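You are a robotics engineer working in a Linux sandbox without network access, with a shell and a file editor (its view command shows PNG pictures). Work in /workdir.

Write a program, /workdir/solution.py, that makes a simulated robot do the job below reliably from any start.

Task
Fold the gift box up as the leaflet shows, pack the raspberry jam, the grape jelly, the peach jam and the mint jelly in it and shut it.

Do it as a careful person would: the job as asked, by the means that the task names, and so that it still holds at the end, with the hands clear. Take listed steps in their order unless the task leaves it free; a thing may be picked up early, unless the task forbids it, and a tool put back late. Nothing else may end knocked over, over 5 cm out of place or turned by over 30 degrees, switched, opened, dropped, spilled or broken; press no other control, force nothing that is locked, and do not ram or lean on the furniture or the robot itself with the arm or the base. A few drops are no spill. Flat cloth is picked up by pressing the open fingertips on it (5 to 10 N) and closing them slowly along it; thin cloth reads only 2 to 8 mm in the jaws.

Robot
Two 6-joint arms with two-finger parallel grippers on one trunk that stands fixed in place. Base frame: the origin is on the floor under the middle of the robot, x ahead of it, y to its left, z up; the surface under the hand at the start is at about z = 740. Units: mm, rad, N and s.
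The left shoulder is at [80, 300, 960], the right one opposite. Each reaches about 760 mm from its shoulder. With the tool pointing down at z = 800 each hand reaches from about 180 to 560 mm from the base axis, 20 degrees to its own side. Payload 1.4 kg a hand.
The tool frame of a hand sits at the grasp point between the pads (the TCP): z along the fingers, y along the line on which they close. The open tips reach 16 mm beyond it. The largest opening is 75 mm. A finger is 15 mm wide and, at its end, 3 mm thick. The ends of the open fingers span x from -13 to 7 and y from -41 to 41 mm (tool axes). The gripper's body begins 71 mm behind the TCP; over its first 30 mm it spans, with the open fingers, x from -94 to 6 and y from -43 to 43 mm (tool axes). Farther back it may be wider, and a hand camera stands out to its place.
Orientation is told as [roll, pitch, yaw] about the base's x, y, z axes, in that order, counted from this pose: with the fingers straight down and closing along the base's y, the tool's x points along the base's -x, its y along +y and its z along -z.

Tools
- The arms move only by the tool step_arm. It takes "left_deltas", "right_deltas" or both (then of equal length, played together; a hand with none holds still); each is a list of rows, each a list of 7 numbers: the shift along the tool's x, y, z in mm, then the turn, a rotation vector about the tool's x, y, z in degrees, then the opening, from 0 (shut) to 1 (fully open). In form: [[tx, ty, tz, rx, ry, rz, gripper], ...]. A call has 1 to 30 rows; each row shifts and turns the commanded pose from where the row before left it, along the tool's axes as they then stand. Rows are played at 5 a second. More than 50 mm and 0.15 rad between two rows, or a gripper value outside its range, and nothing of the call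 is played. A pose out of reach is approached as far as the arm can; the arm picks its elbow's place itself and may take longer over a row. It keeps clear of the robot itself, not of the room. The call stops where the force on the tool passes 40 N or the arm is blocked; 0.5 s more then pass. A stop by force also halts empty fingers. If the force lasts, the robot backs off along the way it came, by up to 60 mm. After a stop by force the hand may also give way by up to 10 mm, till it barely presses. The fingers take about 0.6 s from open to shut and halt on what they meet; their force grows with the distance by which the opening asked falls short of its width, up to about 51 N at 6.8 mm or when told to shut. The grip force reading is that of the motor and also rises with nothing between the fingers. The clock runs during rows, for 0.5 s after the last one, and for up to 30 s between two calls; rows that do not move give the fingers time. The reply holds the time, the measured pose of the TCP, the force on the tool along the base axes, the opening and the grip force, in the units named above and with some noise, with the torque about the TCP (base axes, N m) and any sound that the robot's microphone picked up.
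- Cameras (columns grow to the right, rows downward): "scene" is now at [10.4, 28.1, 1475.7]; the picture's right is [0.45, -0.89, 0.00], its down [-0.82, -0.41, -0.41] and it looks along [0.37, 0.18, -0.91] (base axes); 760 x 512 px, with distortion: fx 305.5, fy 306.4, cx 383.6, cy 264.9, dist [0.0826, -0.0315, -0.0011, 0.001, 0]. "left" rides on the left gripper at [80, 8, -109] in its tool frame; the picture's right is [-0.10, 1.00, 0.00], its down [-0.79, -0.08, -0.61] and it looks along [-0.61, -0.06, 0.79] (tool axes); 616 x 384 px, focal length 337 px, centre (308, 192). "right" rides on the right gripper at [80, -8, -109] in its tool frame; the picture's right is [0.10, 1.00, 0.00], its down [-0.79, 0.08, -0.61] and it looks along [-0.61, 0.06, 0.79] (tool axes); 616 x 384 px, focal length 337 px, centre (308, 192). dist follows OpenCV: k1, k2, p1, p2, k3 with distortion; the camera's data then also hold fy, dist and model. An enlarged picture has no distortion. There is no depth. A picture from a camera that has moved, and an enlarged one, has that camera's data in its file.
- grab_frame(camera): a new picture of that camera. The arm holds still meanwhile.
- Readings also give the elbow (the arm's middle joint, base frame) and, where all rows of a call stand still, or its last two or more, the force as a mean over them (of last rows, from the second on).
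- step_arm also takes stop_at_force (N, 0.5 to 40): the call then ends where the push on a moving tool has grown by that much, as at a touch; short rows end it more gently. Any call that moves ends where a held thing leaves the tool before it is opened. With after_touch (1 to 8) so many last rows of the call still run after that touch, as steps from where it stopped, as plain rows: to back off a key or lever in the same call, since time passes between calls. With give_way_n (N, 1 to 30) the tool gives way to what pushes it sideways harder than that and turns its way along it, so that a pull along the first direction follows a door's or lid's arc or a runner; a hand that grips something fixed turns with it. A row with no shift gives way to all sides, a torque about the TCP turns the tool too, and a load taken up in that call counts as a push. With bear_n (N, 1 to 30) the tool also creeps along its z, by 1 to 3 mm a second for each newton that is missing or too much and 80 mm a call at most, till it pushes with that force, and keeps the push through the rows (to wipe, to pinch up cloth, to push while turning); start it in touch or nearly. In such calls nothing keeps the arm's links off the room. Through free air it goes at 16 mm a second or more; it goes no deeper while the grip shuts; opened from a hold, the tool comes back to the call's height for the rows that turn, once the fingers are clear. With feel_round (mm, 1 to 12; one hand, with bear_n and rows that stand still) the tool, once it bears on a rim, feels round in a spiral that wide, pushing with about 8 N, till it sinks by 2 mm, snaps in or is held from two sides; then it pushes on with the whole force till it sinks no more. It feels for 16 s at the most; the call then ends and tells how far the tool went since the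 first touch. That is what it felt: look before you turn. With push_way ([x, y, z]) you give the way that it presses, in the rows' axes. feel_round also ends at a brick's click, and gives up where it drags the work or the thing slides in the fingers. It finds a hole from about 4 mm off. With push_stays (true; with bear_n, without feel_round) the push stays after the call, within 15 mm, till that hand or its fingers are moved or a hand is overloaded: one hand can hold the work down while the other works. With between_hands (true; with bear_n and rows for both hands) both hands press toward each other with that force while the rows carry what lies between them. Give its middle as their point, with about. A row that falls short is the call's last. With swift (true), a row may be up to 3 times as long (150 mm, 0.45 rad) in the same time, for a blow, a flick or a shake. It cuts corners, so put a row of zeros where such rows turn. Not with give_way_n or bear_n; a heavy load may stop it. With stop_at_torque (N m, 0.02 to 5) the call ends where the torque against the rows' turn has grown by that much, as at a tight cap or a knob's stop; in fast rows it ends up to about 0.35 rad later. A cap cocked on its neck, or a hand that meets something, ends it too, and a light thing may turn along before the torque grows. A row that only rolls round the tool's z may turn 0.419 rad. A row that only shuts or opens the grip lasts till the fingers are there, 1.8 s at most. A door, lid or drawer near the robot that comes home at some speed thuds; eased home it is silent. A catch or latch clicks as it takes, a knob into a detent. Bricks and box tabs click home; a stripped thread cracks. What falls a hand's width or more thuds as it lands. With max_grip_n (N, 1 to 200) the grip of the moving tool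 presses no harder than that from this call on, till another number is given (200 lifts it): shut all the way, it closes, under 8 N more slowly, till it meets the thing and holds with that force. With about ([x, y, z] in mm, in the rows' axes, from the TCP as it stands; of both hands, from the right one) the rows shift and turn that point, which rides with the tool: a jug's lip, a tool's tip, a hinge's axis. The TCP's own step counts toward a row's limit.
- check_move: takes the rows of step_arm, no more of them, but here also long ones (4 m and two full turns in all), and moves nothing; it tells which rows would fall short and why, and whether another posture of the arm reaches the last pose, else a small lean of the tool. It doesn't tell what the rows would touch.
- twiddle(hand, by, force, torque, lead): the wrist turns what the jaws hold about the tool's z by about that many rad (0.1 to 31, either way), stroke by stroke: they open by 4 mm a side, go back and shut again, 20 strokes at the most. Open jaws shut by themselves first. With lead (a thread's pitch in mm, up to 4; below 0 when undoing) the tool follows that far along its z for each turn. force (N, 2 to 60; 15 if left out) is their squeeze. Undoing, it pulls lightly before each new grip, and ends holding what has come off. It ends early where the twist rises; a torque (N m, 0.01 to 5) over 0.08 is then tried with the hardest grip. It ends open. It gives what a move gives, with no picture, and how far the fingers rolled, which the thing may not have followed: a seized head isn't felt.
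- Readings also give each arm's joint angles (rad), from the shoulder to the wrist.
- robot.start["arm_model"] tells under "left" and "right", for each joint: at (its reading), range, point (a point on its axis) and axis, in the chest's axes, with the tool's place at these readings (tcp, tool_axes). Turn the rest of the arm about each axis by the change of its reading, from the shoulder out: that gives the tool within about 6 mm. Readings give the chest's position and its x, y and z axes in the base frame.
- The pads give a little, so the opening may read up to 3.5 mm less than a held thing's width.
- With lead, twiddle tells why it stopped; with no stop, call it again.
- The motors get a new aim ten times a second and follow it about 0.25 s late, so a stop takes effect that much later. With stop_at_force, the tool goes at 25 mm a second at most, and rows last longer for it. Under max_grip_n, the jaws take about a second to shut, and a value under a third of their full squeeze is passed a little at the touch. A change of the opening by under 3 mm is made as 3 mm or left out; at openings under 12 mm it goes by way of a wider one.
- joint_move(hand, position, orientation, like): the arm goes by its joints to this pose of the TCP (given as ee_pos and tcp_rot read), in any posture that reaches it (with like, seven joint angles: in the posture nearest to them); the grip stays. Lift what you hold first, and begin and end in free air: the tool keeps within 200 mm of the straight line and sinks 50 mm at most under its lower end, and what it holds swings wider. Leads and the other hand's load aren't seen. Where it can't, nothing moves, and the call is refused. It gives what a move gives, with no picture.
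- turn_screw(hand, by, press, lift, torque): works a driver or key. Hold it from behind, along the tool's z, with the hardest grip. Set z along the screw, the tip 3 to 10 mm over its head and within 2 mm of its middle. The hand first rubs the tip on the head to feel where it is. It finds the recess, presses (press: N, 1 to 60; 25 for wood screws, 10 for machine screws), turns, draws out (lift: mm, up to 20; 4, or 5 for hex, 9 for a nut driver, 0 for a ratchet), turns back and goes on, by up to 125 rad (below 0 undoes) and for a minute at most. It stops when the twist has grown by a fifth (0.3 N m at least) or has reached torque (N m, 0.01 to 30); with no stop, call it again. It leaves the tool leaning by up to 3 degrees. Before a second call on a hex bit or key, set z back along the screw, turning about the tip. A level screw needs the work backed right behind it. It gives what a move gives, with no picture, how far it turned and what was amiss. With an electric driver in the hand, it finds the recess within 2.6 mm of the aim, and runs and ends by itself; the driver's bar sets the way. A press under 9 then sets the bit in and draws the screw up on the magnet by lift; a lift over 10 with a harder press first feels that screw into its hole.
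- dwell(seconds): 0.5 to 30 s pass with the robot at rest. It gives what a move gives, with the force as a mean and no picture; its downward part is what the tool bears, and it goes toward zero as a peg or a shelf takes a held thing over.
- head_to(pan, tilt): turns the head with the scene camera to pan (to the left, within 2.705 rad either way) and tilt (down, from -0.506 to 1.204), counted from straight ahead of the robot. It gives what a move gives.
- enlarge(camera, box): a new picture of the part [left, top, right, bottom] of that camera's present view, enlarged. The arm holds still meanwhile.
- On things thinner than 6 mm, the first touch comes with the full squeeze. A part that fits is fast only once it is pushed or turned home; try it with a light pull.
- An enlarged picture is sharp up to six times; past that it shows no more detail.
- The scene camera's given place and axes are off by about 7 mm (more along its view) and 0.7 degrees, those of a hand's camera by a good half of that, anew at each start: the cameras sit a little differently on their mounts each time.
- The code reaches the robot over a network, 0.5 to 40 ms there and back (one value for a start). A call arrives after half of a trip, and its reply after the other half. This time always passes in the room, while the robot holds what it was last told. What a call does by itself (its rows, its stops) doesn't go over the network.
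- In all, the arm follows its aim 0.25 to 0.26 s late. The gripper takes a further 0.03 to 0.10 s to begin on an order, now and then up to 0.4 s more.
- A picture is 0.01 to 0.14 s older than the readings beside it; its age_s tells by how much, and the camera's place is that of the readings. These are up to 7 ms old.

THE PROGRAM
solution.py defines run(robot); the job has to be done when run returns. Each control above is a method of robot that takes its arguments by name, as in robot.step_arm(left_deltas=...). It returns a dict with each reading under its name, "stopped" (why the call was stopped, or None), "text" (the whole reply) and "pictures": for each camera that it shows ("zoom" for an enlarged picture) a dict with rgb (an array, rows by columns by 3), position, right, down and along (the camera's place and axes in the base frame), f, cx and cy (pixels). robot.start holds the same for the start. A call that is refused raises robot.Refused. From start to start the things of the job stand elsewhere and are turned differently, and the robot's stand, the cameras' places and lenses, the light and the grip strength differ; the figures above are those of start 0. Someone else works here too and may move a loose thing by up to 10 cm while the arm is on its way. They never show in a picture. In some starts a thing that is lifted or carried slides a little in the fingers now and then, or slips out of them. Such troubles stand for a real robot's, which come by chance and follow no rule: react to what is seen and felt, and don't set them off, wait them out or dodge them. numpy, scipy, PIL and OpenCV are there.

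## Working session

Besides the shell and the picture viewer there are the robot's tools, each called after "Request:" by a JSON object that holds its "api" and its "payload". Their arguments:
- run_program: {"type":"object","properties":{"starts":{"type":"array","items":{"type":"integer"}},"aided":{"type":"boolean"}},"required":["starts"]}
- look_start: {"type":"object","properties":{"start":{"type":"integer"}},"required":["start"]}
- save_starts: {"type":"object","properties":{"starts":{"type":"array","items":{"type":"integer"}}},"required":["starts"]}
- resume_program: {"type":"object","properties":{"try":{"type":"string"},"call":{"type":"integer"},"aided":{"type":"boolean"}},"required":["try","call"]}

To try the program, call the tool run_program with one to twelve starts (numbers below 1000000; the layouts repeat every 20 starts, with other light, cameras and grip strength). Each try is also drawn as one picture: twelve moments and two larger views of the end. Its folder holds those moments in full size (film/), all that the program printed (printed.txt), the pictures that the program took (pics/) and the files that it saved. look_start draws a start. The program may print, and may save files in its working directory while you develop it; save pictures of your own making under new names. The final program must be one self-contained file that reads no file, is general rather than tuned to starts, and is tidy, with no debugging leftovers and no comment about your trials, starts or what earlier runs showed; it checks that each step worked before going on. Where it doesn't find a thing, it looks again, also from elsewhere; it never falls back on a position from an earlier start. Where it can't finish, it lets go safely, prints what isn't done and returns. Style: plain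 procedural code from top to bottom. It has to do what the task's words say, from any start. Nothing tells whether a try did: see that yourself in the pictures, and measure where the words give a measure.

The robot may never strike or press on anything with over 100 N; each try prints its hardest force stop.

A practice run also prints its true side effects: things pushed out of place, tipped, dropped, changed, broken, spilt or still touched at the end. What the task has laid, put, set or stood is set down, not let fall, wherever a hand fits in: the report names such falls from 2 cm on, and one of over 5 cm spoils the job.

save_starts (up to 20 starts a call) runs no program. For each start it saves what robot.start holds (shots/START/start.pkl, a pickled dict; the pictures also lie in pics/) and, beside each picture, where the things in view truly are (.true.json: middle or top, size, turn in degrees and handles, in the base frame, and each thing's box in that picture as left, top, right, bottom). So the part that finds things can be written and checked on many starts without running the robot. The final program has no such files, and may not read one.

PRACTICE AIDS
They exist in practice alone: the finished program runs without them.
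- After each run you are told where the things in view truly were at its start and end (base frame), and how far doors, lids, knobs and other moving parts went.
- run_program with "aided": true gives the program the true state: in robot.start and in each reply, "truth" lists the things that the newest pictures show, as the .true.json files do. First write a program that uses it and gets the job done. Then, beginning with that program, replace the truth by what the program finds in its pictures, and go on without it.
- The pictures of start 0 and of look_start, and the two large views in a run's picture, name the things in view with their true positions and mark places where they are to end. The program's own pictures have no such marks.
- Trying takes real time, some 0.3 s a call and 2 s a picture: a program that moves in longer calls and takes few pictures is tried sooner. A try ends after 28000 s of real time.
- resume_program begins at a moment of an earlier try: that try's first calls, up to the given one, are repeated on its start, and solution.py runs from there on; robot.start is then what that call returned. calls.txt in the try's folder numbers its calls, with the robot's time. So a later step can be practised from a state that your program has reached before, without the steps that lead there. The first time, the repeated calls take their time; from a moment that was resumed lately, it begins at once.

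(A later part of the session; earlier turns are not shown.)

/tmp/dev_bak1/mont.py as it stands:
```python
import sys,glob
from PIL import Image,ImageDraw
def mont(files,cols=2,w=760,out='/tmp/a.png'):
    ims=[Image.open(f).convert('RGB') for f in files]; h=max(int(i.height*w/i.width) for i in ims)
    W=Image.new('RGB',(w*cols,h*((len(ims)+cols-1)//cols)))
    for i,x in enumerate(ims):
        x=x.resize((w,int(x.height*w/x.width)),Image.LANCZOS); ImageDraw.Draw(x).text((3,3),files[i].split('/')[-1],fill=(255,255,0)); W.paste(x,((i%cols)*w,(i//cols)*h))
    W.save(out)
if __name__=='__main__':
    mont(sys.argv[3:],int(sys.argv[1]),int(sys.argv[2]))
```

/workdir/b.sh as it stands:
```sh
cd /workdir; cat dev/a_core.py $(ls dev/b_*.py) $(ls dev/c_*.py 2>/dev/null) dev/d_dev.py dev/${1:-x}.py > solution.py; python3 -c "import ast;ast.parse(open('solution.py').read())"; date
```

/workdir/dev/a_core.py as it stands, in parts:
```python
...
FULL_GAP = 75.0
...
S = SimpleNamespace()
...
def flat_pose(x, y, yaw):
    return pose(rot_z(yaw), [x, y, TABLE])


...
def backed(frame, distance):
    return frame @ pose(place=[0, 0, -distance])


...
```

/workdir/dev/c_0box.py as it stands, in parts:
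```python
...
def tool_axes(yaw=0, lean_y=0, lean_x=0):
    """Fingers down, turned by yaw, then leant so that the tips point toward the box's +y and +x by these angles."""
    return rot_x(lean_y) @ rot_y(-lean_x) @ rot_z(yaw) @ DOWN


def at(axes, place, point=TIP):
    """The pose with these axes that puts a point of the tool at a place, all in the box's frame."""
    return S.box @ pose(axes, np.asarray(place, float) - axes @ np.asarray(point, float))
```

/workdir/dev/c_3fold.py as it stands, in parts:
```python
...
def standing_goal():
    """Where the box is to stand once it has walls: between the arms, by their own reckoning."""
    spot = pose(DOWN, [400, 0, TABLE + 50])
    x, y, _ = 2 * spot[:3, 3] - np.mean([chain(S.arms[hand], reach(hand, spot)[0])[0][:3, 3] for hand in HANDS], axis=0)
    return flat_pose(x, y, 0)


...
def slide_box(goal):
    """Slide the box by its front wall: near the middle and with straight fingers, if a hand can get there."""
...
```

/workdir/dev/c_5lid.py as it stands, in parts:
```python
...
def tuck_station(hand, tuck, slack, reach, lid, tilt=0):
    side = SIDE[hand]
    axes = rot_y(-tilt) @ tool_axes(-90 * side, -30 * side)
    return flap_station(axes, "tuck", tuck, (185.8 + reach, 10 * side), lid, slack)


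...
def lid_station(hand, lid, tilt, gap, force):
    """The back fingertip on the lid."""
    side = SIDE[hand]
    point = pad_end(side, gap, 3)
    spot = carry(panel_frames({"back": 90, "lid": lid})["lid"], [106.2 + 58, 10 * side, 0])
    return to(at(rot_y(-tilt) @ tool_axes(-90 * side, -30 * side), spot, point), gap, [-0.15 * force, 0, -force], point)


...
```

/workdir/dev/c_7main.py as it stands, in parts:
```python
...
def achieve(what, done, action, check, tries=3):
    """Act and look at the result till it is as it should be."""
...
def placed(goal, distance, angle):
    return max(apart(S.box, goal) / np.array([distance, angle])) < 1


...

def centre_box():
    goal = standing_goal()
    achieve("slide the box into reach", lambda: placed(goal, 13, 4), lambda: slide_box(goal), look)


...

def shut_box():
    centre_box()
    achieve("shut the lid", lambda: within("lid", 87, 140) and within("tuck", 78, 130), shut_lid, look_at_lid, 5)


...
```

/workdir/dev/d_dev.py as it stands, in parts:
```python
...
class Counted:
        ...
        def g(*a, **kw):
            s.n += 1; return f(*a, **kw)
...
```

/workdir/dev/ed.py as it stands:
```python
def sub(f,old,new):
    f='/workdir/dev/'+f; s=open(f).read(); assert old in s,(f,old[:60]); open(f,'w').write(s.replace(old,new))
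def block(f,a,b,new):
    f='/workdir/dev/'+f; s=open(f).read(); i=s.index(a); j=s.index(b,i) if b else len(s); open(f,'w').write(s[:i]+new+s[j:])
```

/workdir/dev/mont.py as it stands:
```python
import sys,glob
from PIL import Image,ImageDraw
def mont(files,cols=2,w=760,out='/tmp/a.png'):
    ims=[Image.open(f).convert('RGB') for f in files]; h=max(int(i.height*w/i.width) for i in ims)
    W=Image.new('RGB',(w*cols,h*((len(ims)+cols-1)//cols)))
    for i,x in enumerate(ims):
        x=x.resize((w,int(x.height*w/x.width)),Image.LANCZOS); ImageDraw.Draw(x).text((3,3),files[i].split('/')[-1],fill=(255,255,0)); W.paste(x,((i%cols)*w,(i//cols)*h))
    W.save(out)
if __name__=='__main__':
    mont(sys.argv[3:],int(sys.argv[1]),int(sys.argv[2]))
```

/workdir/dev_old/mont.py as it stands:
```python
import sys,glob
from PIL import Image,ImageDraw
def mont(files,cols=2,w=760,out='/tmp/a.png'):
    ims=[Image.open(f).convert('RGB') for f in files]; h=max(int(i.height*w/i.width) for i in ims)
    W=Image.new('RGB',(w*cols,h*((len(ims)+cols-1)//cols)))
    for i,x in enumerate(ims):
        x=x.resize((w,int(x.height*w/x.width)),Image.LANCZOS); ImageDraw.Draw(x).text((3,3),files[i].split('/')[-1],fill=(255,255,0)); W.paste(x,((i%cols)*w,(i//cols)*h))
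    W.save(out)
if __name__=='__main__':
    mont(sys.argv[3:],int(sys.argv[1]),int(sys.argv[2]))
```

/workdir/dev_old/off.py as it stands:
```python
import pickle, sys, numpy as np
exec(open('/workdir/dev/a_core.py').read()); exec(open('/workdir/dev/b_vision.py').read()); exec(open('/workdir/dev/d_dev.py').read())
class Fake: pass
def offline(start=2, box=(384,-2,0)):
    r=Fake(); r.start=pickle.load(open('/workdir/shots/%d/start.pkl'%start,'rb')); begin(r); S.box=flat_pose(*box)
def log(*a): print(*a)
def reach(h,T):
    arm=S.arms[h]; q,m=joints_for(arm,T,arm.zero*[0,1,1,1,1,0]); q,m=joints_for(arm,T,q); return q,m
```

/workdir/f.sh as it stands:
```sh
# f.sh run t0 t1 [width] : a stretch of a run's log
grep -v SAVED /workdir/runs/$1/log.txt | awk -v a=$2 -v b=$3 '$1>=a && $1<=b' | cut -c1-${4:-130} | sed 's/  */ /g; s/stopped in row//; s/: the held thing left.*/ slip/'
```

```bash
cd /workdir; sh f.sh 079_start219 820 895 120 | cut -c1-120 | head -24; echo; sh f.sh 079_start221 705 760 130 | head -20; echo; sh f.sh 079_start222 452 500 130 | head -24; echo; sh f.sh 079_start220 765 792 130 | head
```

```text
 820.0 f l 0,8,121 e -6,2,-2 F 2,-1,3 g33 
 820.7 f l -5,8,117 e -6,2,-3 F 1,2,6 g33 
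 822.0 f l -8,7,112 e -8,3,-5 F 1,1,6 g31 
 822.7 f l -13,6,105 e -8,4,-5 F 0,0,8 g32 
 824.1 f l -17,7,99 e -7,3,-5 F 1,2,7 g30 
 824.9 STOP  1 (left hand) slip
 825.7 f l -31,6,86 e 5,4,1 F 3,-1,4 g30 
 826.5 f l -33,7,80 e 4,3,1 F 0,-1,5 g30 
 827.3 f l -32,8,76 e 2,2,0 F -2,-1,6 g30 
 828.2 home l -17,8,88 e 6,2,2 F 1,0,4 g30 
 829.2 home l -21,9,79 e 7,1,5 F 1,-1,4 g30 
 830.1 home l -22,10,72 e 7,0,7 F 0,-1,5 g33 
 831.6 home l -21,9,67 e 5,1,5 F 2,-2,9 g39 
 832.3 home l -21,9,66 e 5,1,2 F 2,1,18 g39 
 845.8 LOOK 382,-8,1 true 382,-8,1 lid=99 tuck=90 front=90 back=90
 853.3 LOOK 382,-8,1 true 382,-8,1 lid=86 tuck=97 front=90 back=90
 858.9 ===== shut the lid 1
 863.8 home l -25,18,67 e 9,-8,6 F 2,0,8 g38 
 864.6 home l -27,19,65 e 11,-9,2 F 1,2,18 g40 
 878.7 LOOK 381,-9,1 true 381,-9,1 lid=45 tuck=36 front=90 back=90
 886.6 LOOK 381,-9,1 true 381,-9,1 lid=128 tuck=94 front=90 back=90

 707.8 LOOK 399,9,-1 true 399,9,-1 lid=-2 front=90 back=90
 707.8 packed ['r', 'g', 'p'] ['9,79', '11,34', '15,-19']
 707.8 jars {'m': '471,-436'} None
 707.8 ===== pack all the jars 3
 711.3 sight m 471,-436 469,-436
 712.5 sight m 469,-436 468,-437
 716.6 jar r 83,-444,29 e -4,-1,-2 F 0,0,3 g42 
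 720.0 STOP  4 (right hand) slip
 720.0 TROUBLE  4 (right hand) slip
 725.8 LOOK 399,9,-1 true 399,9,-1 lid=-2 front=90 back=90
 725.8 packed ['r', 'g', 'p'] ['9,79', '10,34', '15,-19']
 725.8 jars {'m': '468,-433'} None
 725.8 ===== pack all the jars 4
 729.4 sight m 468,-433 466,-434
 730.6 sight m 466,-434 465,-434
 734.7 jar r 77,-441,27 e 0,-1,0 F -1,0,0 g42 
 742.4 set r 11,-69,31 e 1,1,-1 F -1,0,1 g42 
 748.4 LOOK 399,9,-1 true 399,9,-1 lid=-2 front=90 back=90
 748.4 packed ['r', 'g', 'p', 'm'] ['10,-69', '9,78', '10,33', '16,-16']
 748.4 jars {} None

 452.3 drag tab unseen []
 453.0 drag tab unseen []
 453.8 drag tab unseen []
 462.4 LOOK 401,-9,-1 true 401,-9,-1 front=88 back=64 RO=90 RT=83 RI=97
 472.9 rim tab unseen []
 473.7 rim tab unseen []
 478.1 LOOK 401,-9,-1 true 401,-9,-1 front=88 back=64 RO=89 RT=83 RI=97
 478.1 ===== lock the right side wall 1
 490.5 grip l -42,50,16 e 0,-1,1 F 0,0,0 g2 
 491.5 hold l -41,50,15 e 0,-2,1 F -1,3,4 g2 
 493.2 f r 0,-158,85 e 0,-2,-1 F 0,-1,0 g72 
 494.2 f r -1,-138,89 e 1,0,1 F 0,0,0 g72 
 495.3 f r 6,-114,98 e -1,0,-1 F 1,0,0 g72 
 496.6 f r 10,-87,97 e 0,1,0 F 1,0,-2 g72 
 497.5 f r 12,-74,92 e 0,0,0 F 0,0,-2 g69 
 498.4 f r 11,-67,71 e 1,-1,-1 F -1,0,1 g66 
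 499.4 f r 12,-74,53 e 0,4,2 F -1,-2,1 g59 

 765.1 on l -2,-46,103 e 4,-9,25 F -1,-1,4 g37 
 775.3 LOOK 423,-4,3 true 423,-4,3 tuck=64 front=90 back=90
 775.3 tuck by edge 64 0.44
 775.3 ===== slide the box into reach 0
 775.3 tight way right 1861.3 14
 786.4 grip r -39,-27,18 e -2,-3,-2 F 1,2,5 g2 
 789.5 tight way right 1923.6 18
```

```bash
cd /workdir; cat dev/c_1way.py dev/c_2jars.py
```

```text
# ---------------------------------------------------------------- ways through free air

# The hand as balls (x, y, z, radius in the tool's frame); a finger's y counts from its pad.
HAND_BALLS = np.array([[-20, 20, -72, 30], [-20, -20, -72, 30], [-68, 20, -72, 30], [-68, -20, -72, 30],
                       [-44, 0, -115, 34], [-44, 0, -160, 40], [80, 0, -120, 28], [30, 0, -126, 14]], float)
FINGER_BALLS = np.array([[0, 1, 10, 8], [-6, 3, -6, 13], [-14, 5, -24, 20], [-22, 9, -46, 26], [-62, 10, -52, 24]], float)
HAND_CORNERS = np.array([[x, side * y, z] for side in (1, -1) for x, y, z in (
    (0, 41, 16), (6, 63, -71), (-72, 63, -71), (84, 8, -109))], float)
PLATE_FRONT, PLATE_SIDE, PLATE_TOP = 162.0, 385.0, 864.0
SHOULDER_ROOM = 115.0
MARGIN = 22.0
DETOURS = [None, (0, 0), (50, 0), (0, 90), (110, 0), (50, 90), (180, 0), (110, 90), (0, 180), (110, 180)]


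def arm_balls(hand, frame, gap, joints):
    """Middles and radii of balls that cover the hand, the wrist and the forearm."""
    tool, points, axes = chain(S.arms[hand], joints)
    finger = FINGER_BALLS + [0, gap / 2, 0, 0]
    balls = np.vstack([HAND_BALLS, finger, finger * [1, -1, 1, 1]])
    limb = [points[4] - 40 * axes[4], points[4], *np.linspace(points[3], points[2], 6)]
    return (np.vstack([carry(frame, balls[:, :3]), carry(frame @ inverse(tool), limb)]),
            np.r_[balls[:, 3], 38, 40, [44] * 6])


def obstacles(but=None):
    """Points on the leaflet, on the box and on the jars that stand outside it, but for one."""
    points = [[0, 0, 0], S.leaflet]
    if S.box is not None:
        points.append(box_points())
    points += [circle(JAR_WIDTH / 2, 12) + [x, y, TABLE + z]
               for name, (x, y) in S.jars.items() if name != but for z in (20, JAR_HEIGHT)]
    return np.vstack(points)


def trunk_room(hand, joints):
    """How far the hand is from its own shoulder and from the plate that the arms stand on, as the robot itself reckons it."""
    tool, points, _ = chain(S.arms[hand], joints)
    corners = carry(tool, HAND_CORNERS)
    plate = np.max([corners[:, 0] - PLATE_FRONT, np.abs(corners[:, 1]) - PLATE_SIDE, corners[:, 2] - PLATE_TOP], axis=0)
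    return min(plate.min(), np.linalg.norm(corners - points[1], axis=1).min() - SHOULDER_ROOM)


def ease(hand, joints):
    """How far (rad) the arm is from its limits, its elbow from straight or folded up, and its hand from the trunk."""
    limits = S.arms[hand].limits
    return min(*(joints - limits[:, 0]), *(limits[:, 1] - joints), joints[2] - 0.35, 2.5 - joints[2],
               trunk_room(hand, joints) / 150)


def reach(hand, frame):
    """The joints for a pose, and their ease, which is negative where the arm can't get there."""
    joints, miss = joints_for(S.arms[hand], frame, S.arms[hand].zero * [0, 1, 1, 1, 1, 0])
    return joints, ease(hand, joints) - miss / 10


def detour(hand, target, way):
    """Poses to the target, a row apart: straight, or by way of points that lie higher and farther out."""
    arm = S.arms[hand]
    start, end = arm.aim[:3, 3], target[:3, 3]
    final = reach(hand, target)[0]
    shares = np.linspace(0, 1, 13)[:, None]
    axes = [true_pose(arm, joints)[:3, :3] for joints in arm.joints + shares * (final - arm.joints)]
    axes[0], axes[-1] = arm.aim[:3, :3], target[:3, :3]
    places = start + shares * (end - start)
    if way is not None:
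        places = places + [0, SIDE[hand] * way[1], 0]
        places[:, 2] = max(start[2], end[2]) + way[0]
    fine = [arm.aim] + [pose(*pair) for pair in zip(axes, places)] + [target]
    lengths = np.cumsum([0] + [max(np.divide(apart(a, b), (42, 7.5))) + 1e-9 for a, b in zip(fine, fine[1:])])
    marks = np.interp(np.linspace(0, lengths[-1], int(lengths[-1]) + 2)[1:-1], lengths, np.arange(len(fine)))
    return [between(fine[int(mark)], fine[int(mark) + 1], mark % 1) for mark in marks] + [target]


def swing(hand, target, gap, things):
    """Rows along the shortest of a few ways that keeps clear of the things, or else along the clearest."""
    arm, best = S.arms[hand], (np.inf, None)
    for way in DETOURS:
        frames, joints, cost = detour(hand, target, way), arm.joints, 0.0
        for frame in frames[:-1]:
            joints, miss = joints_for(arm, frame, joints)
            middles, radii = arm_balls(hand, frame, max(gap, arm.gap), joints)
            if arm.load:
                middles, radii = np.vstack([middles, carry(frame, TIP)]), np.r_[radii, 36]
            room = np.minimum(things.query(middles)[0], middles[:, 2] - TABLE) - radii
            cost += max(MARGIN - room.min(), 0) ** 2 + 20 * max(miss - 1, 0) + 2000 * max(-ease(hand, joints), 0)
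        best = min(best, (cost + 8 * len(frames), frames), key=lambda pair: pair[0])
        if cost < 30:
            break
    if best[0] - 8 * len(best[1]) > 400: log("tight way", hand, best[0], len(best[1]))  # dev
    return [(frame, gap, np.zeros(6)) for frame in best[1]]


def fly(targets, gap=None):
    """Take hands through free air to their targets {hand: pose}."""
    paths = {}
    for hand, target in targets.items():
        points = [obstacles()]
        if other(hand) not in targets:
            middles, radii = arm_balls(other(hand), tool_now(other(hand)), FULL_GAP, read_joints(other(hand)))
            points += [middles + radii[:, None] * way for way in np.vstack([np.eye(3), -np.eye(3)])]
        paths[hand] = swing(hand, target, S.arms[hand].gap if gap is None else gap, cKDTree(np.vstack(points)))
    play(paths)
    for hand in targets:
        if apart(S.arms[hand].sent, read_pose(hand))[0] > 4:
            take_stock(hand)
            go(hand, targets[hand])


def put_back(hand):
    """Lower the jar that a hand still holds onto the place where it was taken from."""
    here, grip = tool_now(hand, True), S.arms[hand].taken_from
    go(hand, here, to(raised(here, max(TABLE + 120 - here[2, 3], 0)), pace=12))
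    fly({hand: raised(grip, 60)})
    go(hand, to(raised(grip, 6), pace=15), to(raised(grip, -2), pace=4))


def way_out(hand, here):
    """A pose back along the fingers or, where the arm can't get there, more upward."""
    ways = [raised(backed(here, back), up) for back, up in ((70, 0), (45, 25), (20, 50), (0, 60))]
    return max(ways, key=lambda frame: min(reach(hand, frame)[1], 0))


def let_go():
    """Stand jars down, drop all pushes, open the hands a little, draw them back along their fingers and park them."""
    for hand, arm in S.arms.items():
        if arm.load and gap_now(hand) > 30:
            with suppress(Trouble):
                put_back(hand)
        arm.load = None
    low = {hand: tool_now(hand, True) for hand in HANDS if tool_now(hand)[2, 3] < TABLE + 205}
    for stage in range(3 if low else 0):
        stations = {hand: (to(here), to(gap=min(gap_now(hand) + 20, FULL_GAP)), to(way_out(hand, here), pace=12))[stage]
                    for hand, here in low.items()}
        with suppress(Trouble):
            play({hand: line(hand, [station, to()]) for hand, station in stations.items()},
                 **({"max_grip_n": 200} if stage == 2 else {}))
    for hand in HANDS:
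        with suppress(Trouble):
            park(hand)


# ---------------------------------------------------------------- handling the jars

PACK_LEAN = 40
JAR_SQUEEZE = 25
# For each jar in turn: where along the box it is lowered in, and where it is then set down.
SLOTS = [(58, 75), (8, 27), (-40, -18), (-71, -68)]
# What the blank and the hands need of the table (x from, x to, y from, y to) round the flat and the standing box.
FLAT_ROOM = [(-170, 285, -215, 215), (-85, 135, -305, 320), (125, 315, -305, 0)]
STANDING_ROOM = [(-200, 188, -300, 300), (-200, 116, -435, 435)]


def jar_grip(place, yaw, lean, height=29):
    """The pose that holds a jar at a place of the table, with the fingertips that high."""
    axes = tool_axes(0, 0, lean)
    return flat_pose(place[0], place[1], yaw) @ pose(axes, [lean / 10, 0, height] - axes @ TIP)


def nearer_hand(place):
    return "left" if place[1] > 0 else "right"


def grip_judge(hand, name):
    """A function that rates poses which hold a jar by the worst one's ease and room."""
    things = cKDTree(obstacles(but=name))

    def merit(grip):
        joints, margin = reach(hand, grip)
        middles, radii = arm_balls(hand, grip, FULL_GAP, joints)
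        room = (things.query(middles)[0] - radii).min()
        return min(margin, reach(hand, raised(grip, 60))[1], room / 60, 0.4)

    return lambda grips: min(merit(grip) for grip in grips)


def easiest(hand, name, choices):
    """Of these sets of poses that hold a jar, the one with the most ease and room and the least turn."""
    judge = grip_judge(hand, name)
    return max(choices, key=lambda grips: min(judge([grip]) - 0.001 * abs(yaw_of(grip @ pose(DOWN))) for grip in grips))


def sight_jar(hand, name):
    """Check a jar's place with the hand's camera. Returns how far it stands from where it was thought to be.

    From low down a lid's ring can be lost in glare, so right at that place its label alone will do.
    """
    before, picture = S.jars[name], hand_picture(hand)
    labels = [tuple(place[:2]) for place in spot_discs(picture, before, 50) if np.linalg.norm(place[:2] - before) < 14]
    seen = spot_lids(picture, before, 150).get(name, labels[0] if labels else None)
    log("sight", name[0], v3(before), v3(seen) if seen else None)
    if seen is None:
        raise Trouble("the " + name + " isn't where it was")
    S.jars[name] = seen
    return np.subtract(seen, before)


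def take_jar(hand, name, grip):
    go(hand, to(raised(grip, -2), pace=10))
    go(hand, to(gap=0), max_grip_n=JAR_SQUEEZE)
    st(hand, "jar")
    if not 36 < gap_now(hand) < 62:
        raise Trouble("the " + name + " isn't in the hand")
    S.jars.pop(name, None)
    S.arms[hand].load, S.arms[hand].taken_from, S.missed = name, grip, None


def pick_jar(hand, name, leans, *goals):
    """Go to a standing jar, keeping it in sight, and take hold of it in a grip that also suits the goals. Returns the grip."""
    for _ in range(4):
        S.missed = S.jars[name]
        grip = easiest(hand, name, [[jar_grip(place, yaw, lean) for place in (S.jars[name], *goals)]
                                    for yaw in range(-90, 91, 15) for lean in leans])[0]
        fly({hand: raised(backed(grip, 30), 40)}, FULL_GAP)
        shift = sight_jar(hand, name)
        if np.linalg.norm(shift) > 15:
            continue
        grip = pose(place=[*shift, 0]) @ grip
        go(hand, to(raised(backed(grip, 15), 18), pace=15))
        shift = sight_jar(hand, name)
        if np.linalg.norm(shift) < 6:
            grip = pose(place=[*shift, 0]) @ grip
            take_jar(hand, name, grip)
            return grip
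        go(hand, raised(grip, 60))
    raise Trouble("the " + name + " doesn't stay in place")


def release_jar(hand, gap):
    if gap_now(hand) < 30:
        raise Trouble("the " + S.arms[hand].load + " slipped out of the hand")
    S.arms[hand].load = None
    go(hand, to(gap=gap), to(), max_grip_n=200)


def set_down(hand, grip):
    """Lower the jar in a hand to the table, let go of it and rise."""
    name = S.arms[hand].load
    go(hand, to(raised(grip, 6), pace=15), to(raised(grip, -2), pace=4))
    release_jar(hand, FULL_GAP)
    S.jars[name] = tuple(carry(grip, TIP)[:2])
    go(hand, to(raised(grip, 30), pace=12), raised(grip, 70))


def in_the_way(places, flat_goal):
    """Which of these places the blank or the hands will need."""
    points = np.c_[places, np.full(len(places), TABLE)]
    needed = np.zeros(len(points), bool)
    for frame, zones in ((flat_goal, FLAT_ROOM), (standing_goal(), STANDING_ROOM)):
        x, y, _ = carry(inverse(frame), points).T
        for x0, x1, y0, y1 in zones:
            needed |= (x0 < x) & (x < x1) & (y0 < y) & (y < y1)
    blank = np.vstack([panel.grid for panel in PANELS.values()])
    swept = np.vstack([carry(between(S.box, flat_goal, share), blank) for share in np.linspace(0, 1, 12)])
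    return needed | (cKDTree(swept).query(points)[0] < JAR_WIDTH / 2 + 14)


def free_place(hand, name, start, flat_goal, handy=600):
    """The nearest place of bare table where this jar is out of the way, and whether it can go there at table height.

    If it can be, it is no farther from the shoulder than is handy.
    """
    others = np.array([place for each, place in S.jars.items() if each != name] + [(0, 0)])
    places = np.array([(x, SIDE[hand] * y) for x in range(300, 621, 10) for y in range(220, 521, 10)], float)
    rings = np.c_[places, np.full(len(places), TABLE)][:, None] + np.vstack([circle(20, 8), circle(42, 16)])
    bare = sample(redness(S.wide), project(S.wide, S.wide["at"], rings)) < -0.04
    usable = (bare | (np.linalg.norm(rings[..., :2] - start, axis=2) < 65)).all(1)
    for shift in circle(12, 6):
        usable &= ~in_the_way(places + shift[:2], flat_goal)
    usable &= cKDTree(others).query(places)[0] > 90
    usable &= cKDTree(np.vstack([S.leaflet, [0, 0, 0]])[:, :2]).query(places)[0] > 80
    ways = start + np.linspace(0.15, 1, 18)[:, None, None] * (places - start)
    clear = cKDTree(others).query(ways)[0].min(0) > 62
    costs = np.linalg.norm(places - start, axis=1) + 150 * ~clear + 0.6 * np.abs(places[:, 0] - 500)
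    costs += 4 * np.maximum(np.linalg.norm(places - S.arms[hand].points[0, :2], axis=1) - handy, 0)
    if not usable.any():
        raise Trouble("there is no room to stand the " + name + " aside")
    best = np.where(usable, costs, np.inf).argmin()
    return tuple(places[best]), clear[best]


def jars_in_the_way(flat_goal):
    names = sorted(S.jars, key=lambda name: -np.hypot(S.jars[name][0] - 300, S.jars[name][1]))
    return [name for name in names if in_the_way([S.jars[name]], flat_goal)[0]]


def stand_aside(name, flat_goal):
    place, hand = S.jars[name], nearer_hand(S.jars[name])
    park(other(hand))
    goal, clear = free_place(hand, name, place, flat_goal)
    log("aside", name[0], v3(S.jars[name]), v3(goal), clear)
    grip = pick_jar(hand, name, (0, 20, 40), goal)
    middle = carry(grip, TIP)
    there = pose(place=[*(goal - middle[:2]), 0]) @ grip
    height = 10 if clear and np.linalg.norm(middle[:2] - place) < 20 else 58
    go(hand, to(raised(grip, height), pace=15), to(raised(there, height), pace=20))
    set_down(hand, there)


def stand_up(flat_goal):
    """Give a fallen jar a quarter turn toward upright. If no slanting grip gets at it, it is only laid down so that one will."""
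    name, hand = missing_jars()[0], nearer_hand(S.lying)
    S.jars[name] = S.lying[:2]
    lean = np.interp(np.linalg.norm(S.lying[:2] - S.arms[hand].points[0, :2]), [430, 560], [0, 40])
    over = easiest(hand, name, [[jar_grip(S.lying, yaw, lean, 55)] for yaw in range(-90, 91, 30)])[0]
    fly({hand: raised(over, 50)}, FULL_GAP)
    del S.jars[name]
    picture = hand_picture(hand)
    seen = spot_lying(picture, S.lying[:2], 70)
    log("seen", v3(S.lying), seen and v3(seen))
    if seen is None or name in spot_lids(picture, S.lying[:2], 70):
        raise Trouble("the " + name + " doesn't lie there")
    *place, heading, dip = seen
    S.jars[name] = tuple(place)
    goal, judge = free_place(hand, name, place, flat_goal, 430)[0], grip_judge(hand, name)

    def slanting(spot, headings):
        """Grips at a lid that points these ways, each with the lean in which it points a quarter turn higher."""
        return [(jar_grip(spot, each + flip, lean, 17), end)
                for each in headings for flip, lean, end in ((180, 50, -40), (0, -40, 50))]

    choices = [[grip, jar_grip(goal, yaw, end, 17)] for grip, end in slanting(place, range(0, 360, 30) if dip else [heading])
               if judge([grip]) > 0.08 for yaw in range(-150, 151, 15)]
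    choices = [grips for grips in choices if dip or judge(grips) > 0.08]
    log("stand up", v3(goal), len(choices))
    if not choices:
        best = sorted(range(0, 360, 15), key=lambda each: max(judge([grip]) for grip, _ in slanting(goal, [each])))[-10:]
        choices = [[jar_grip(place, heading + flip, lean, 16), jar_grip(goal, each + flip, lean, 16)]
                   for lean in (0, 20, 40) for flip in (0, 180) for each in best]
    grip, there = easiest(hand, name, choices)
    fly({hand: raised(backed(grip, 30), 40)})
    go(hand, to(raised(backed(grip, 15), 25), pace=15))
    take_jar(hand, name, grip)
    go(hand, to(raised(grip, 45), pace=15))
    fly({hand: raised(there, 45)})
    set_down(hand, there)


def pack_jar(name):
    lower, y = SLOTS[len(S.packed)]
    hand, axes = nearer_hand(S.jars[name]), tool_axes(0, 0, PACK_LEAN)
    grip = pick_jar(hand, name, [PACK_LEAN])
    go(hand, to(raised(grip, 60), pace=20))
    fly({hand: at(axes, (-30, lower, 112))})
    go(hand, at(axes, (-6, lower, 108)), at(axes, (6, lower, 76)), to(at(axes, (12, lower, 37)), pace=12))
    S.packed.append(name)
    go(hand, to(at(axes, (12, y, 36)), pace=8), to(at(axes, (12, y, 30)), pace=4))
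    st(hand, "set")
    release_jar(hand, 47)
    go(hand, to(at(axes, (6, y, 60)), pace=12), at(axes, (-20, y, 100)))


def look_inside():
    """A picture of the open box, and where along and across it there are the lids of upright jars."""
    picture = scene_picture(carry(S.box, [[x, y, 45] for x in (-70, 70) for y in (-150, 150)]))
    discs = spot_discs(picture, S.box[:2, 3], 125, TABLE + CARD + JAR_HEIGHT)
    return picture, [carry(inverse(S.box), disc)[:2] for disc in discs if in_box(disc[:2])]


def check_packed():
    """The jar that went in last counts as packed only if it stands upright and leaves room for the next one and the flaps."""
    if S.packed:
        slot, lids = SLOTS[len(S.packed) - 1][1], look_inside()[1]
        log("packed", [name[0] for name in S.packed], [v3(lid) for lid in lids])
        if not any(x > -10 and -12 < y - slot < 26 for x, y in lids):
            S.packed.pop()


def spot_astray():
    """Where in the box there is a jar beside the packed ones, and up to which y there is room for a finger beside it."""
    picture, lids = look_inside()
    lids = sorted(lids, key=lambda lid: -lid[1])
    last = lids[:len(S.packed)][-1][1] if S.packed and lids else 135
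    points = np.array([(x, y, 34) for x in range(-26, 35, 2) for y in np.arange(-108, last - 28, 2)]).reshape(-1, 3)
    red, blue = tints_of(colours_at(picture, carry(S.box, points))).T
    points = points[(red < 0.05) | (red > 0.42) | (blue > -0.2), :2]
    near = np.abs(points[:, None, 1] - points[:, 1]) < 22
    log("astray", near.sum(1).max(initial=0), [v3(lid) for lid in lids])
    if len(lids) > len(S.packed):
        x, y = lids[-1]
    elif near.sum(1).max(initial=0) >= 60:
        x, y = np.percentile(points[near[near.sum(1).argmax()]], [4, 96], axis=0).mean(0)
    else:
        raise Trouble("a jar isn't to be seen")
    return np.clip(x, -17, 17), y, (y + last) / 2 - 1.5 if S.packed else 108


def take_out(name):
    """Lift a jar that isn't in its slot out of the box, however it lies, and put it on the table.

    The fingers go down in front of it, where the gap to the next jar is wider.
    """
    x, y, room = spot_astray()
    left, right = min(y + 33, room), max(y - 33, -108)
    hand, lean, y = nearer_hand((x, y)), np.interp(x, [-17, 12], [15, 40]), (left + right) / 2
    axes, start = tool_axes(0, 0, lean), carry(S.box, [x, y, 0])[:2]
    goal = free_place(hand, name, start, S.box, 430)[0]
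    there = easiest(hand, name, [[jar_grip(goal, yaw, lean, 20)] for yaw in range(-90, 91, 15)])[0]
    over, grip = at(axes, (x / 2 - 8, y, 104)), at(axes, (x + lean / 10, y, 20 + CARD))
    log("take out", v3([x, y, left, right]))
    fly({hand: over}, left - right)
    go(hand, to(at(axes, (x - lean / 2, y, 58)), pace=15), to(at(axes, (x - lean / 2, y, 40)), pace=6), to(grip, pace=6))
    st(hand, "astray")
    take_jar(hand, name, grip)
    go(hand, to(at(axes, (x / 2 + 3, y, 60)), pace=10), to(over, pace=15))
    fly({hand: raised(there, 50)})
    set_down(hand, there)
```

```bash
cd /workdir; for d in runs/07[1-9]_*; do [ -f $d/log.txt ] && awk '/shut the lid 0/{f=1} f&&/LOOK/{printf "%s %s | ", $6,$7} END{print ""}' $d/log.txt | sed "s#^#${d##*_start} #; s/lid=//g; s/tuck=//g; s/front=90//g"; done | awk 'NF>1' | tr '\n' ';' | sed 's/ | ;/; /g'; echo; p=runs/079_start219/pics; ls $p | grep png | tail -4;  python3 dev/mont.py 2 560 $(ls $p/*.png | tail -4)
```

```text
142 40 54 | 127(91) 103(88); 144 78 90 | 116(91) 91(88); 145 40 53 | 130(91) 96(88); 146 40 58 | 80(78) 93(100) | 42 47 | 80(78) 88(100) | 40 58 | 128(91) 102(89); 148 90 90 | 123(91) 104(88); 152 40 58 | 91(91) 90(88); 154 95 90 | 128(91) 98(88); 155 91 90 | 125(91) 102(88); 158 90 90 | 121(91) 106(88); 159 90 90 | 127(91) 104(88); 161 95 90 | 128(91) 91(88); 125 41 50 | 126(91) 102(88); 146 83 90 | 120(91) 102(88); 154 100 90 | 130(91) 93(88); 155 94 90 | 125(91) 105(88); 163 45 40 | 112(91) 93(88); 167 41 51 | 126(91) 99(88); 169 40 55 | 128(91) 98(88); 170 40 59 | 126(91) 104(88); 171 41 50 | 126(91) 106(88); 173 41 52 | 126(91) 104(88); 176 40 55 | 130(91) 94(88); 177 40 53 | 128(91) 100(88); 212 40 55 | 126 97; 213 92 90 | 128 97; 214 80 90 | 129 102; 215 40 56 | 128 94; 216 40 54 | 126 100; 217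 45 37 | 126 98; 218 91 90 | 126 101; 219 99 90 | 86 97 | 45 36 | 128 94; 220 40 56 | 128 100; 221 91 90 | 122 100; 222 45 37 | 126 102; 223 40 55 | 127 105; 
598_zoom.png
601_left.png
612_zoom.png
615_left.png
```

View /tmp/a.png

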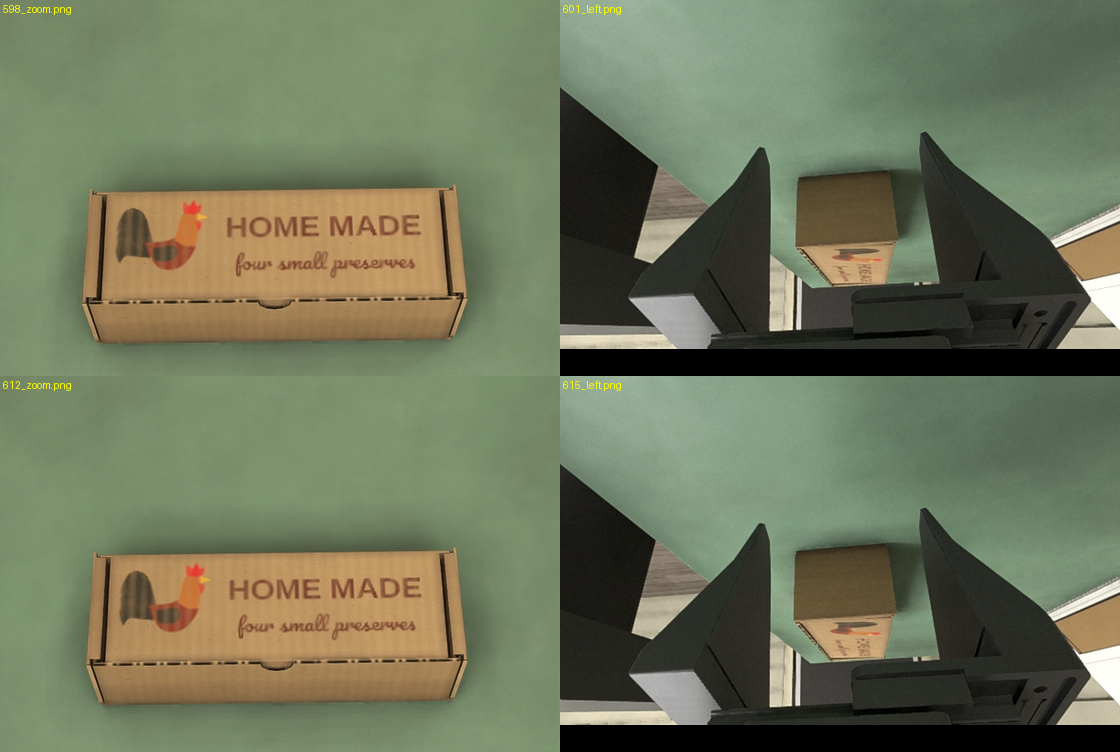

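```bash
cd /workdir; grep -n "def standing_goal" -A14 dev/c_3fold.py; grep -n "def slide_box" -A28 dev/c_3fold.py; grep -n "def follow" -A26 dev/c_3fold.py; for d in runs/07[1-9]_*; do [ -f $d/log.txt ] && awk '/bend the tuck flap 0/{f=1; printf "%s>", p} /LOOK/{p=$3} f&&/LOOK/{printf "%s", $3; g=1; f=0} g&&/slide the box/{printf "*"; g=0} END{printf "  "}' $d/log.txt; done
```

```text
5:def standing_goal():
6-    """Where the box is to stand once it has walls: between the arms, by their own reckoning."""
7-    spot = pose(DOWN, [400, 0, TABLE + 50])
8-    x, y, _ = 2 * spot[:3, 3] - np.mean([chain(S.arms[hand], reach(hand, spot)[0])[0][:3, 3] for hand in HANDS], axis=0)
9-    return flat_pose(x, y, 0)
10-
11-
12-def pad_end(finger, gap, x=0.0):
13-    """The end of the pad of the finger on the tool's +y (1) or -y (-1) side."""
14-    return np.array([x, finger * gap / 2, TIP_Z])
15-
16-
17-def round_crease(name, angle, reach, off, y):
18-    """A point so far from the front or back wall's crease and so far off its outer face, with the wall at that angle."""
19-    way = np.sign(PANELS[name].point[0])
259:def slide_box(goal):
260-    """Slide the box by its front wall: near the middle and with straight fingers, if a hand can get there."""
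261-    move = goal @ inverse(S.box)
262-    grips = [(hand, front_grip(hand, y * SIDE[hand], 0, tilt))
263-             for tilt in (0, 15, 30) for y in (30, 85) for hand in (HANDS if S.box[1, 3] > 0 else HANDS[::-1])]
264-    hand, grip = max(grips, key=lambda pair: min(0.06, *(reach(pair[0], frame)[1]
265-                                                         for frame in (backed(pair[1], 75), pair[1], move @ pair[1]))))
266-    take_hold(hand, grip)
267-    go(hand, to(move @ grip, pace=15))
268-    S.box = goal
269-    leave_front_wall(hand, move @ grip)
270-
271-
272-# The fingertips' way round an ear's crease: the ear's angle, lean toward the middle, lean toward the lid, distance off the card.
273-EAR_PATHS = {
274-    "front": [(-25, 40, 10, 6), (0, 40, 10, 6), (30, 40, 10, 6), (60, 40, 10, 5), (90, 42, 10, 2), (115, 45, 10, 3),
275-              (135, 45, 10, 5), (150, 45, 10, 5), (150, 45, 10, 5)],
276-    "back": [(-25, 52, 5, 6), (0, 52, 5, 6), (30, 50, 10, 6), (60, 48, 25, 4), (90, 45, 35, 2), (115, 42, 35, 2),
277-             (135, 40, 35, 2), (150, 40, 35, 2), (150, 40, 35, 2)]}
278-
279-
280-def ear_station(hand, wall, angle, lean_y, lean_x, off):
281-    side, name = SIDE[hand], hand + " " + wall + " ear"
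282-    frame = panel_frames({**S.angles, name: angle})[name]
283-    spot = carry(frame, [np.sign(PANELS[wall].point[0]) * 63.5, side * 148, -off])
284-    return to(at(tool_axes(0, -side * lean_y, lean_x), spot), 0)
285-
286-
287-def open_ears(hand):
23:def follow(hand, stations, most=20.0, pace=12.0):
24-    """Push through stations, asking at each for as much more as the hand trails, till the force has grown by the most."""
25-    before = felt(hand)
26-    for station in stations:
27-        station.bias = trail(hand)
28-        go(hand, station, pace=pace)
29-        st(hand, " f", station.point)
30-        if np.linalg.norm(felt(other(hand))) > 30: st(other(hand), " holder")  # dev
31-        if np.linalg.norm(felt(hand) - before) > most:
32-            log("FOLLOW ENDED")
33-            return
34-
35-
36-def press_down(hand, frame, force, gap=FULL_GAP):
37-    """From above, set the fingertips on the card and press it to the table, making up for what the force falls short."""
38-    go(hand, to(raised(frame, 7), gap), to(raised(frame, -2), pace=4), to(frame, push=[0, 0, -0.7 * force]))
39-    st(hand, "touch")
40-    go(hand, to(frame, push=[0, 0, np.clip(felt(hand)[2], 0.3 * force, force) - 1.7 * force]))
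41-    st(hand, "press")
42-
43-
44-def lift_off(hand, height=90):
45-    here = tool_now(hand, True)
46-    go(hand, here, to(raised(here, 15), pace=10), raised(here, height))
47-
48-
49-def room_astride(box):
397,-15,-1>398,-15,-2  398,27,1>400,27,1  394,6,1>392,6,1  411,-9,0>412,-9,0*  405,-6,1>405,-6,2  400,8,1>401,8,1  401,-3,-1>402,-3,-1  404,-1,-2>405,-1,-3  397,3,0>398,2,0  396,-1,1>397,-2,1  389,1,-1>390,1,-1        391,19,1>392,19,1  400,-7,-1>401,-6,-1  410,-2,-1>411,-2,-1  405,-1,-2>406,-2,-2  410,5,-1>424,1,5*  391,20,1>392,20,0  408,26,1>409,25,1  405,-6,-2>419,-7,2  414,-2,0>415,-1,-1  415,7,-1>414,7,-1  397,-2,-2>399,-2,-1  394,-13,0>394,-14,0  400,3,0>402,3,0  404,-7,1>406,-7,1  407,-7,-2>408,-7,-2  421,7,0>421,6,0  402,-5,0>403,-5,0  399,4,0>400,5,0  401,2,0>401,2,0  391,-9,0>391,-9,0  410,-1,-2>423,-4,3*  399,9,-1>400,9,-1  397,-8,-2>400,-9,-1  405,5,-1>408,4,1  
```

```bash
cd /workdir; cat > /tmp/t4.py <<'E'
import os
os.environ['OMP_NUM_THREADS']='1'
exec(open('/workdir/dev/off.py').read())
for run in sorted(glob.glob('/workdir/runs/079_*'))[::2]:
    vars(S).update(pickle.load(open(run+'/cal.pkl','rb'))); g=standing_goal(); out=[]
    for d in ((0,0,0),(13,0,0),(-13,0,0),(30,0,0),(-30,0,0),(0,30,0),(0,-30,0),(0,0,10),(0,0,-10),(22,-22,10),(22,-22,-10),(-22,22,10),(-22,22,-10)):
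        S.box=flat_pose(g[0,3]+d[0],g[1,3]+d[1],d[2]); h='left'
        fr=[backed(tuck_station(h,60,FULL_GAP,46,2,1).frame,40)]+[tuck_station(h,*s,4,1).frame for s in ((75,FULL_GAP,46),(98,FULL_GAP,44),(114,12,41),(120,0,38))]
        fr+=[tuck_station(h,120,0,38-l/6,l,.55*l).frame for l in (12,22,38,51,62)]+[lid_station(h,*s).frame for s in [(67,24,30,6),(73,11,31,7),(79,0,33,8),(85,-8,38,10),(90,-10,40,14)]]
        fr+=[at(tool_axes(-90,-25),(10,250,55))]
        out.append('%.2f'%min(reach(h,f)[1] for f in fr))
    print(run[-3:],' '.join(out))
E
python3 /tmp/t4.py
```

```text
212 0.17 0.21 0.13 0.26 0.09 0.07 0.27 0.22 0.14 0.36 0.27 0.09 0.01
214 0.24 0.28 0.20 0.23 0.15 0.15 0.33 0.29 0.18 0.41 -2.28 0.15 0.09
216 0.18 0.22 0.15 0.27 0.10 0.09 0.29 0.24 0.16 0.37 0.24 0.10 0.03
218 0.20 0.24 0.16 0.29 0.12 0.11 0.30 0.26 0.18 0.40 0.18 0.12 0.05
220 0.22 0.26 0.18 0.31 0.13 0.12 0.32 0.27 0.20 0.41 0.12 0.13 0.06
222 0.23 0.27 0.19 0.31 0.14 0.13 0.33 0.28 0.20 0.42 0.09 0.14 0.07
```

```bash
cd /workdir; cat > /tmp/e.py <<'E'
exec(open('/workdir/dev/ed.py').read())
sub('c_7main.py','''def centre_box():
    goal = standing_goal()
    achieve("slide the box into reach", lambda: placed(goal, 13, 4), lambda: slide_box(goal), look)''','''def centre_box(distance=13, angle=4):
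    goal = standing_goal()
    achieve("slide the box into reach", lambda: placed(goal, distance, angle), lambda: slide_box(goal), look)''')
sub('c_7main.py','''def shut_box():
    centre_box()''','''def shut_box():
    centre_box(25, 8)''')
E
python3 /tmp/e.py; sh b.sh
```

```text
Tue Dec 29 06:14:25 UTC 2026
```

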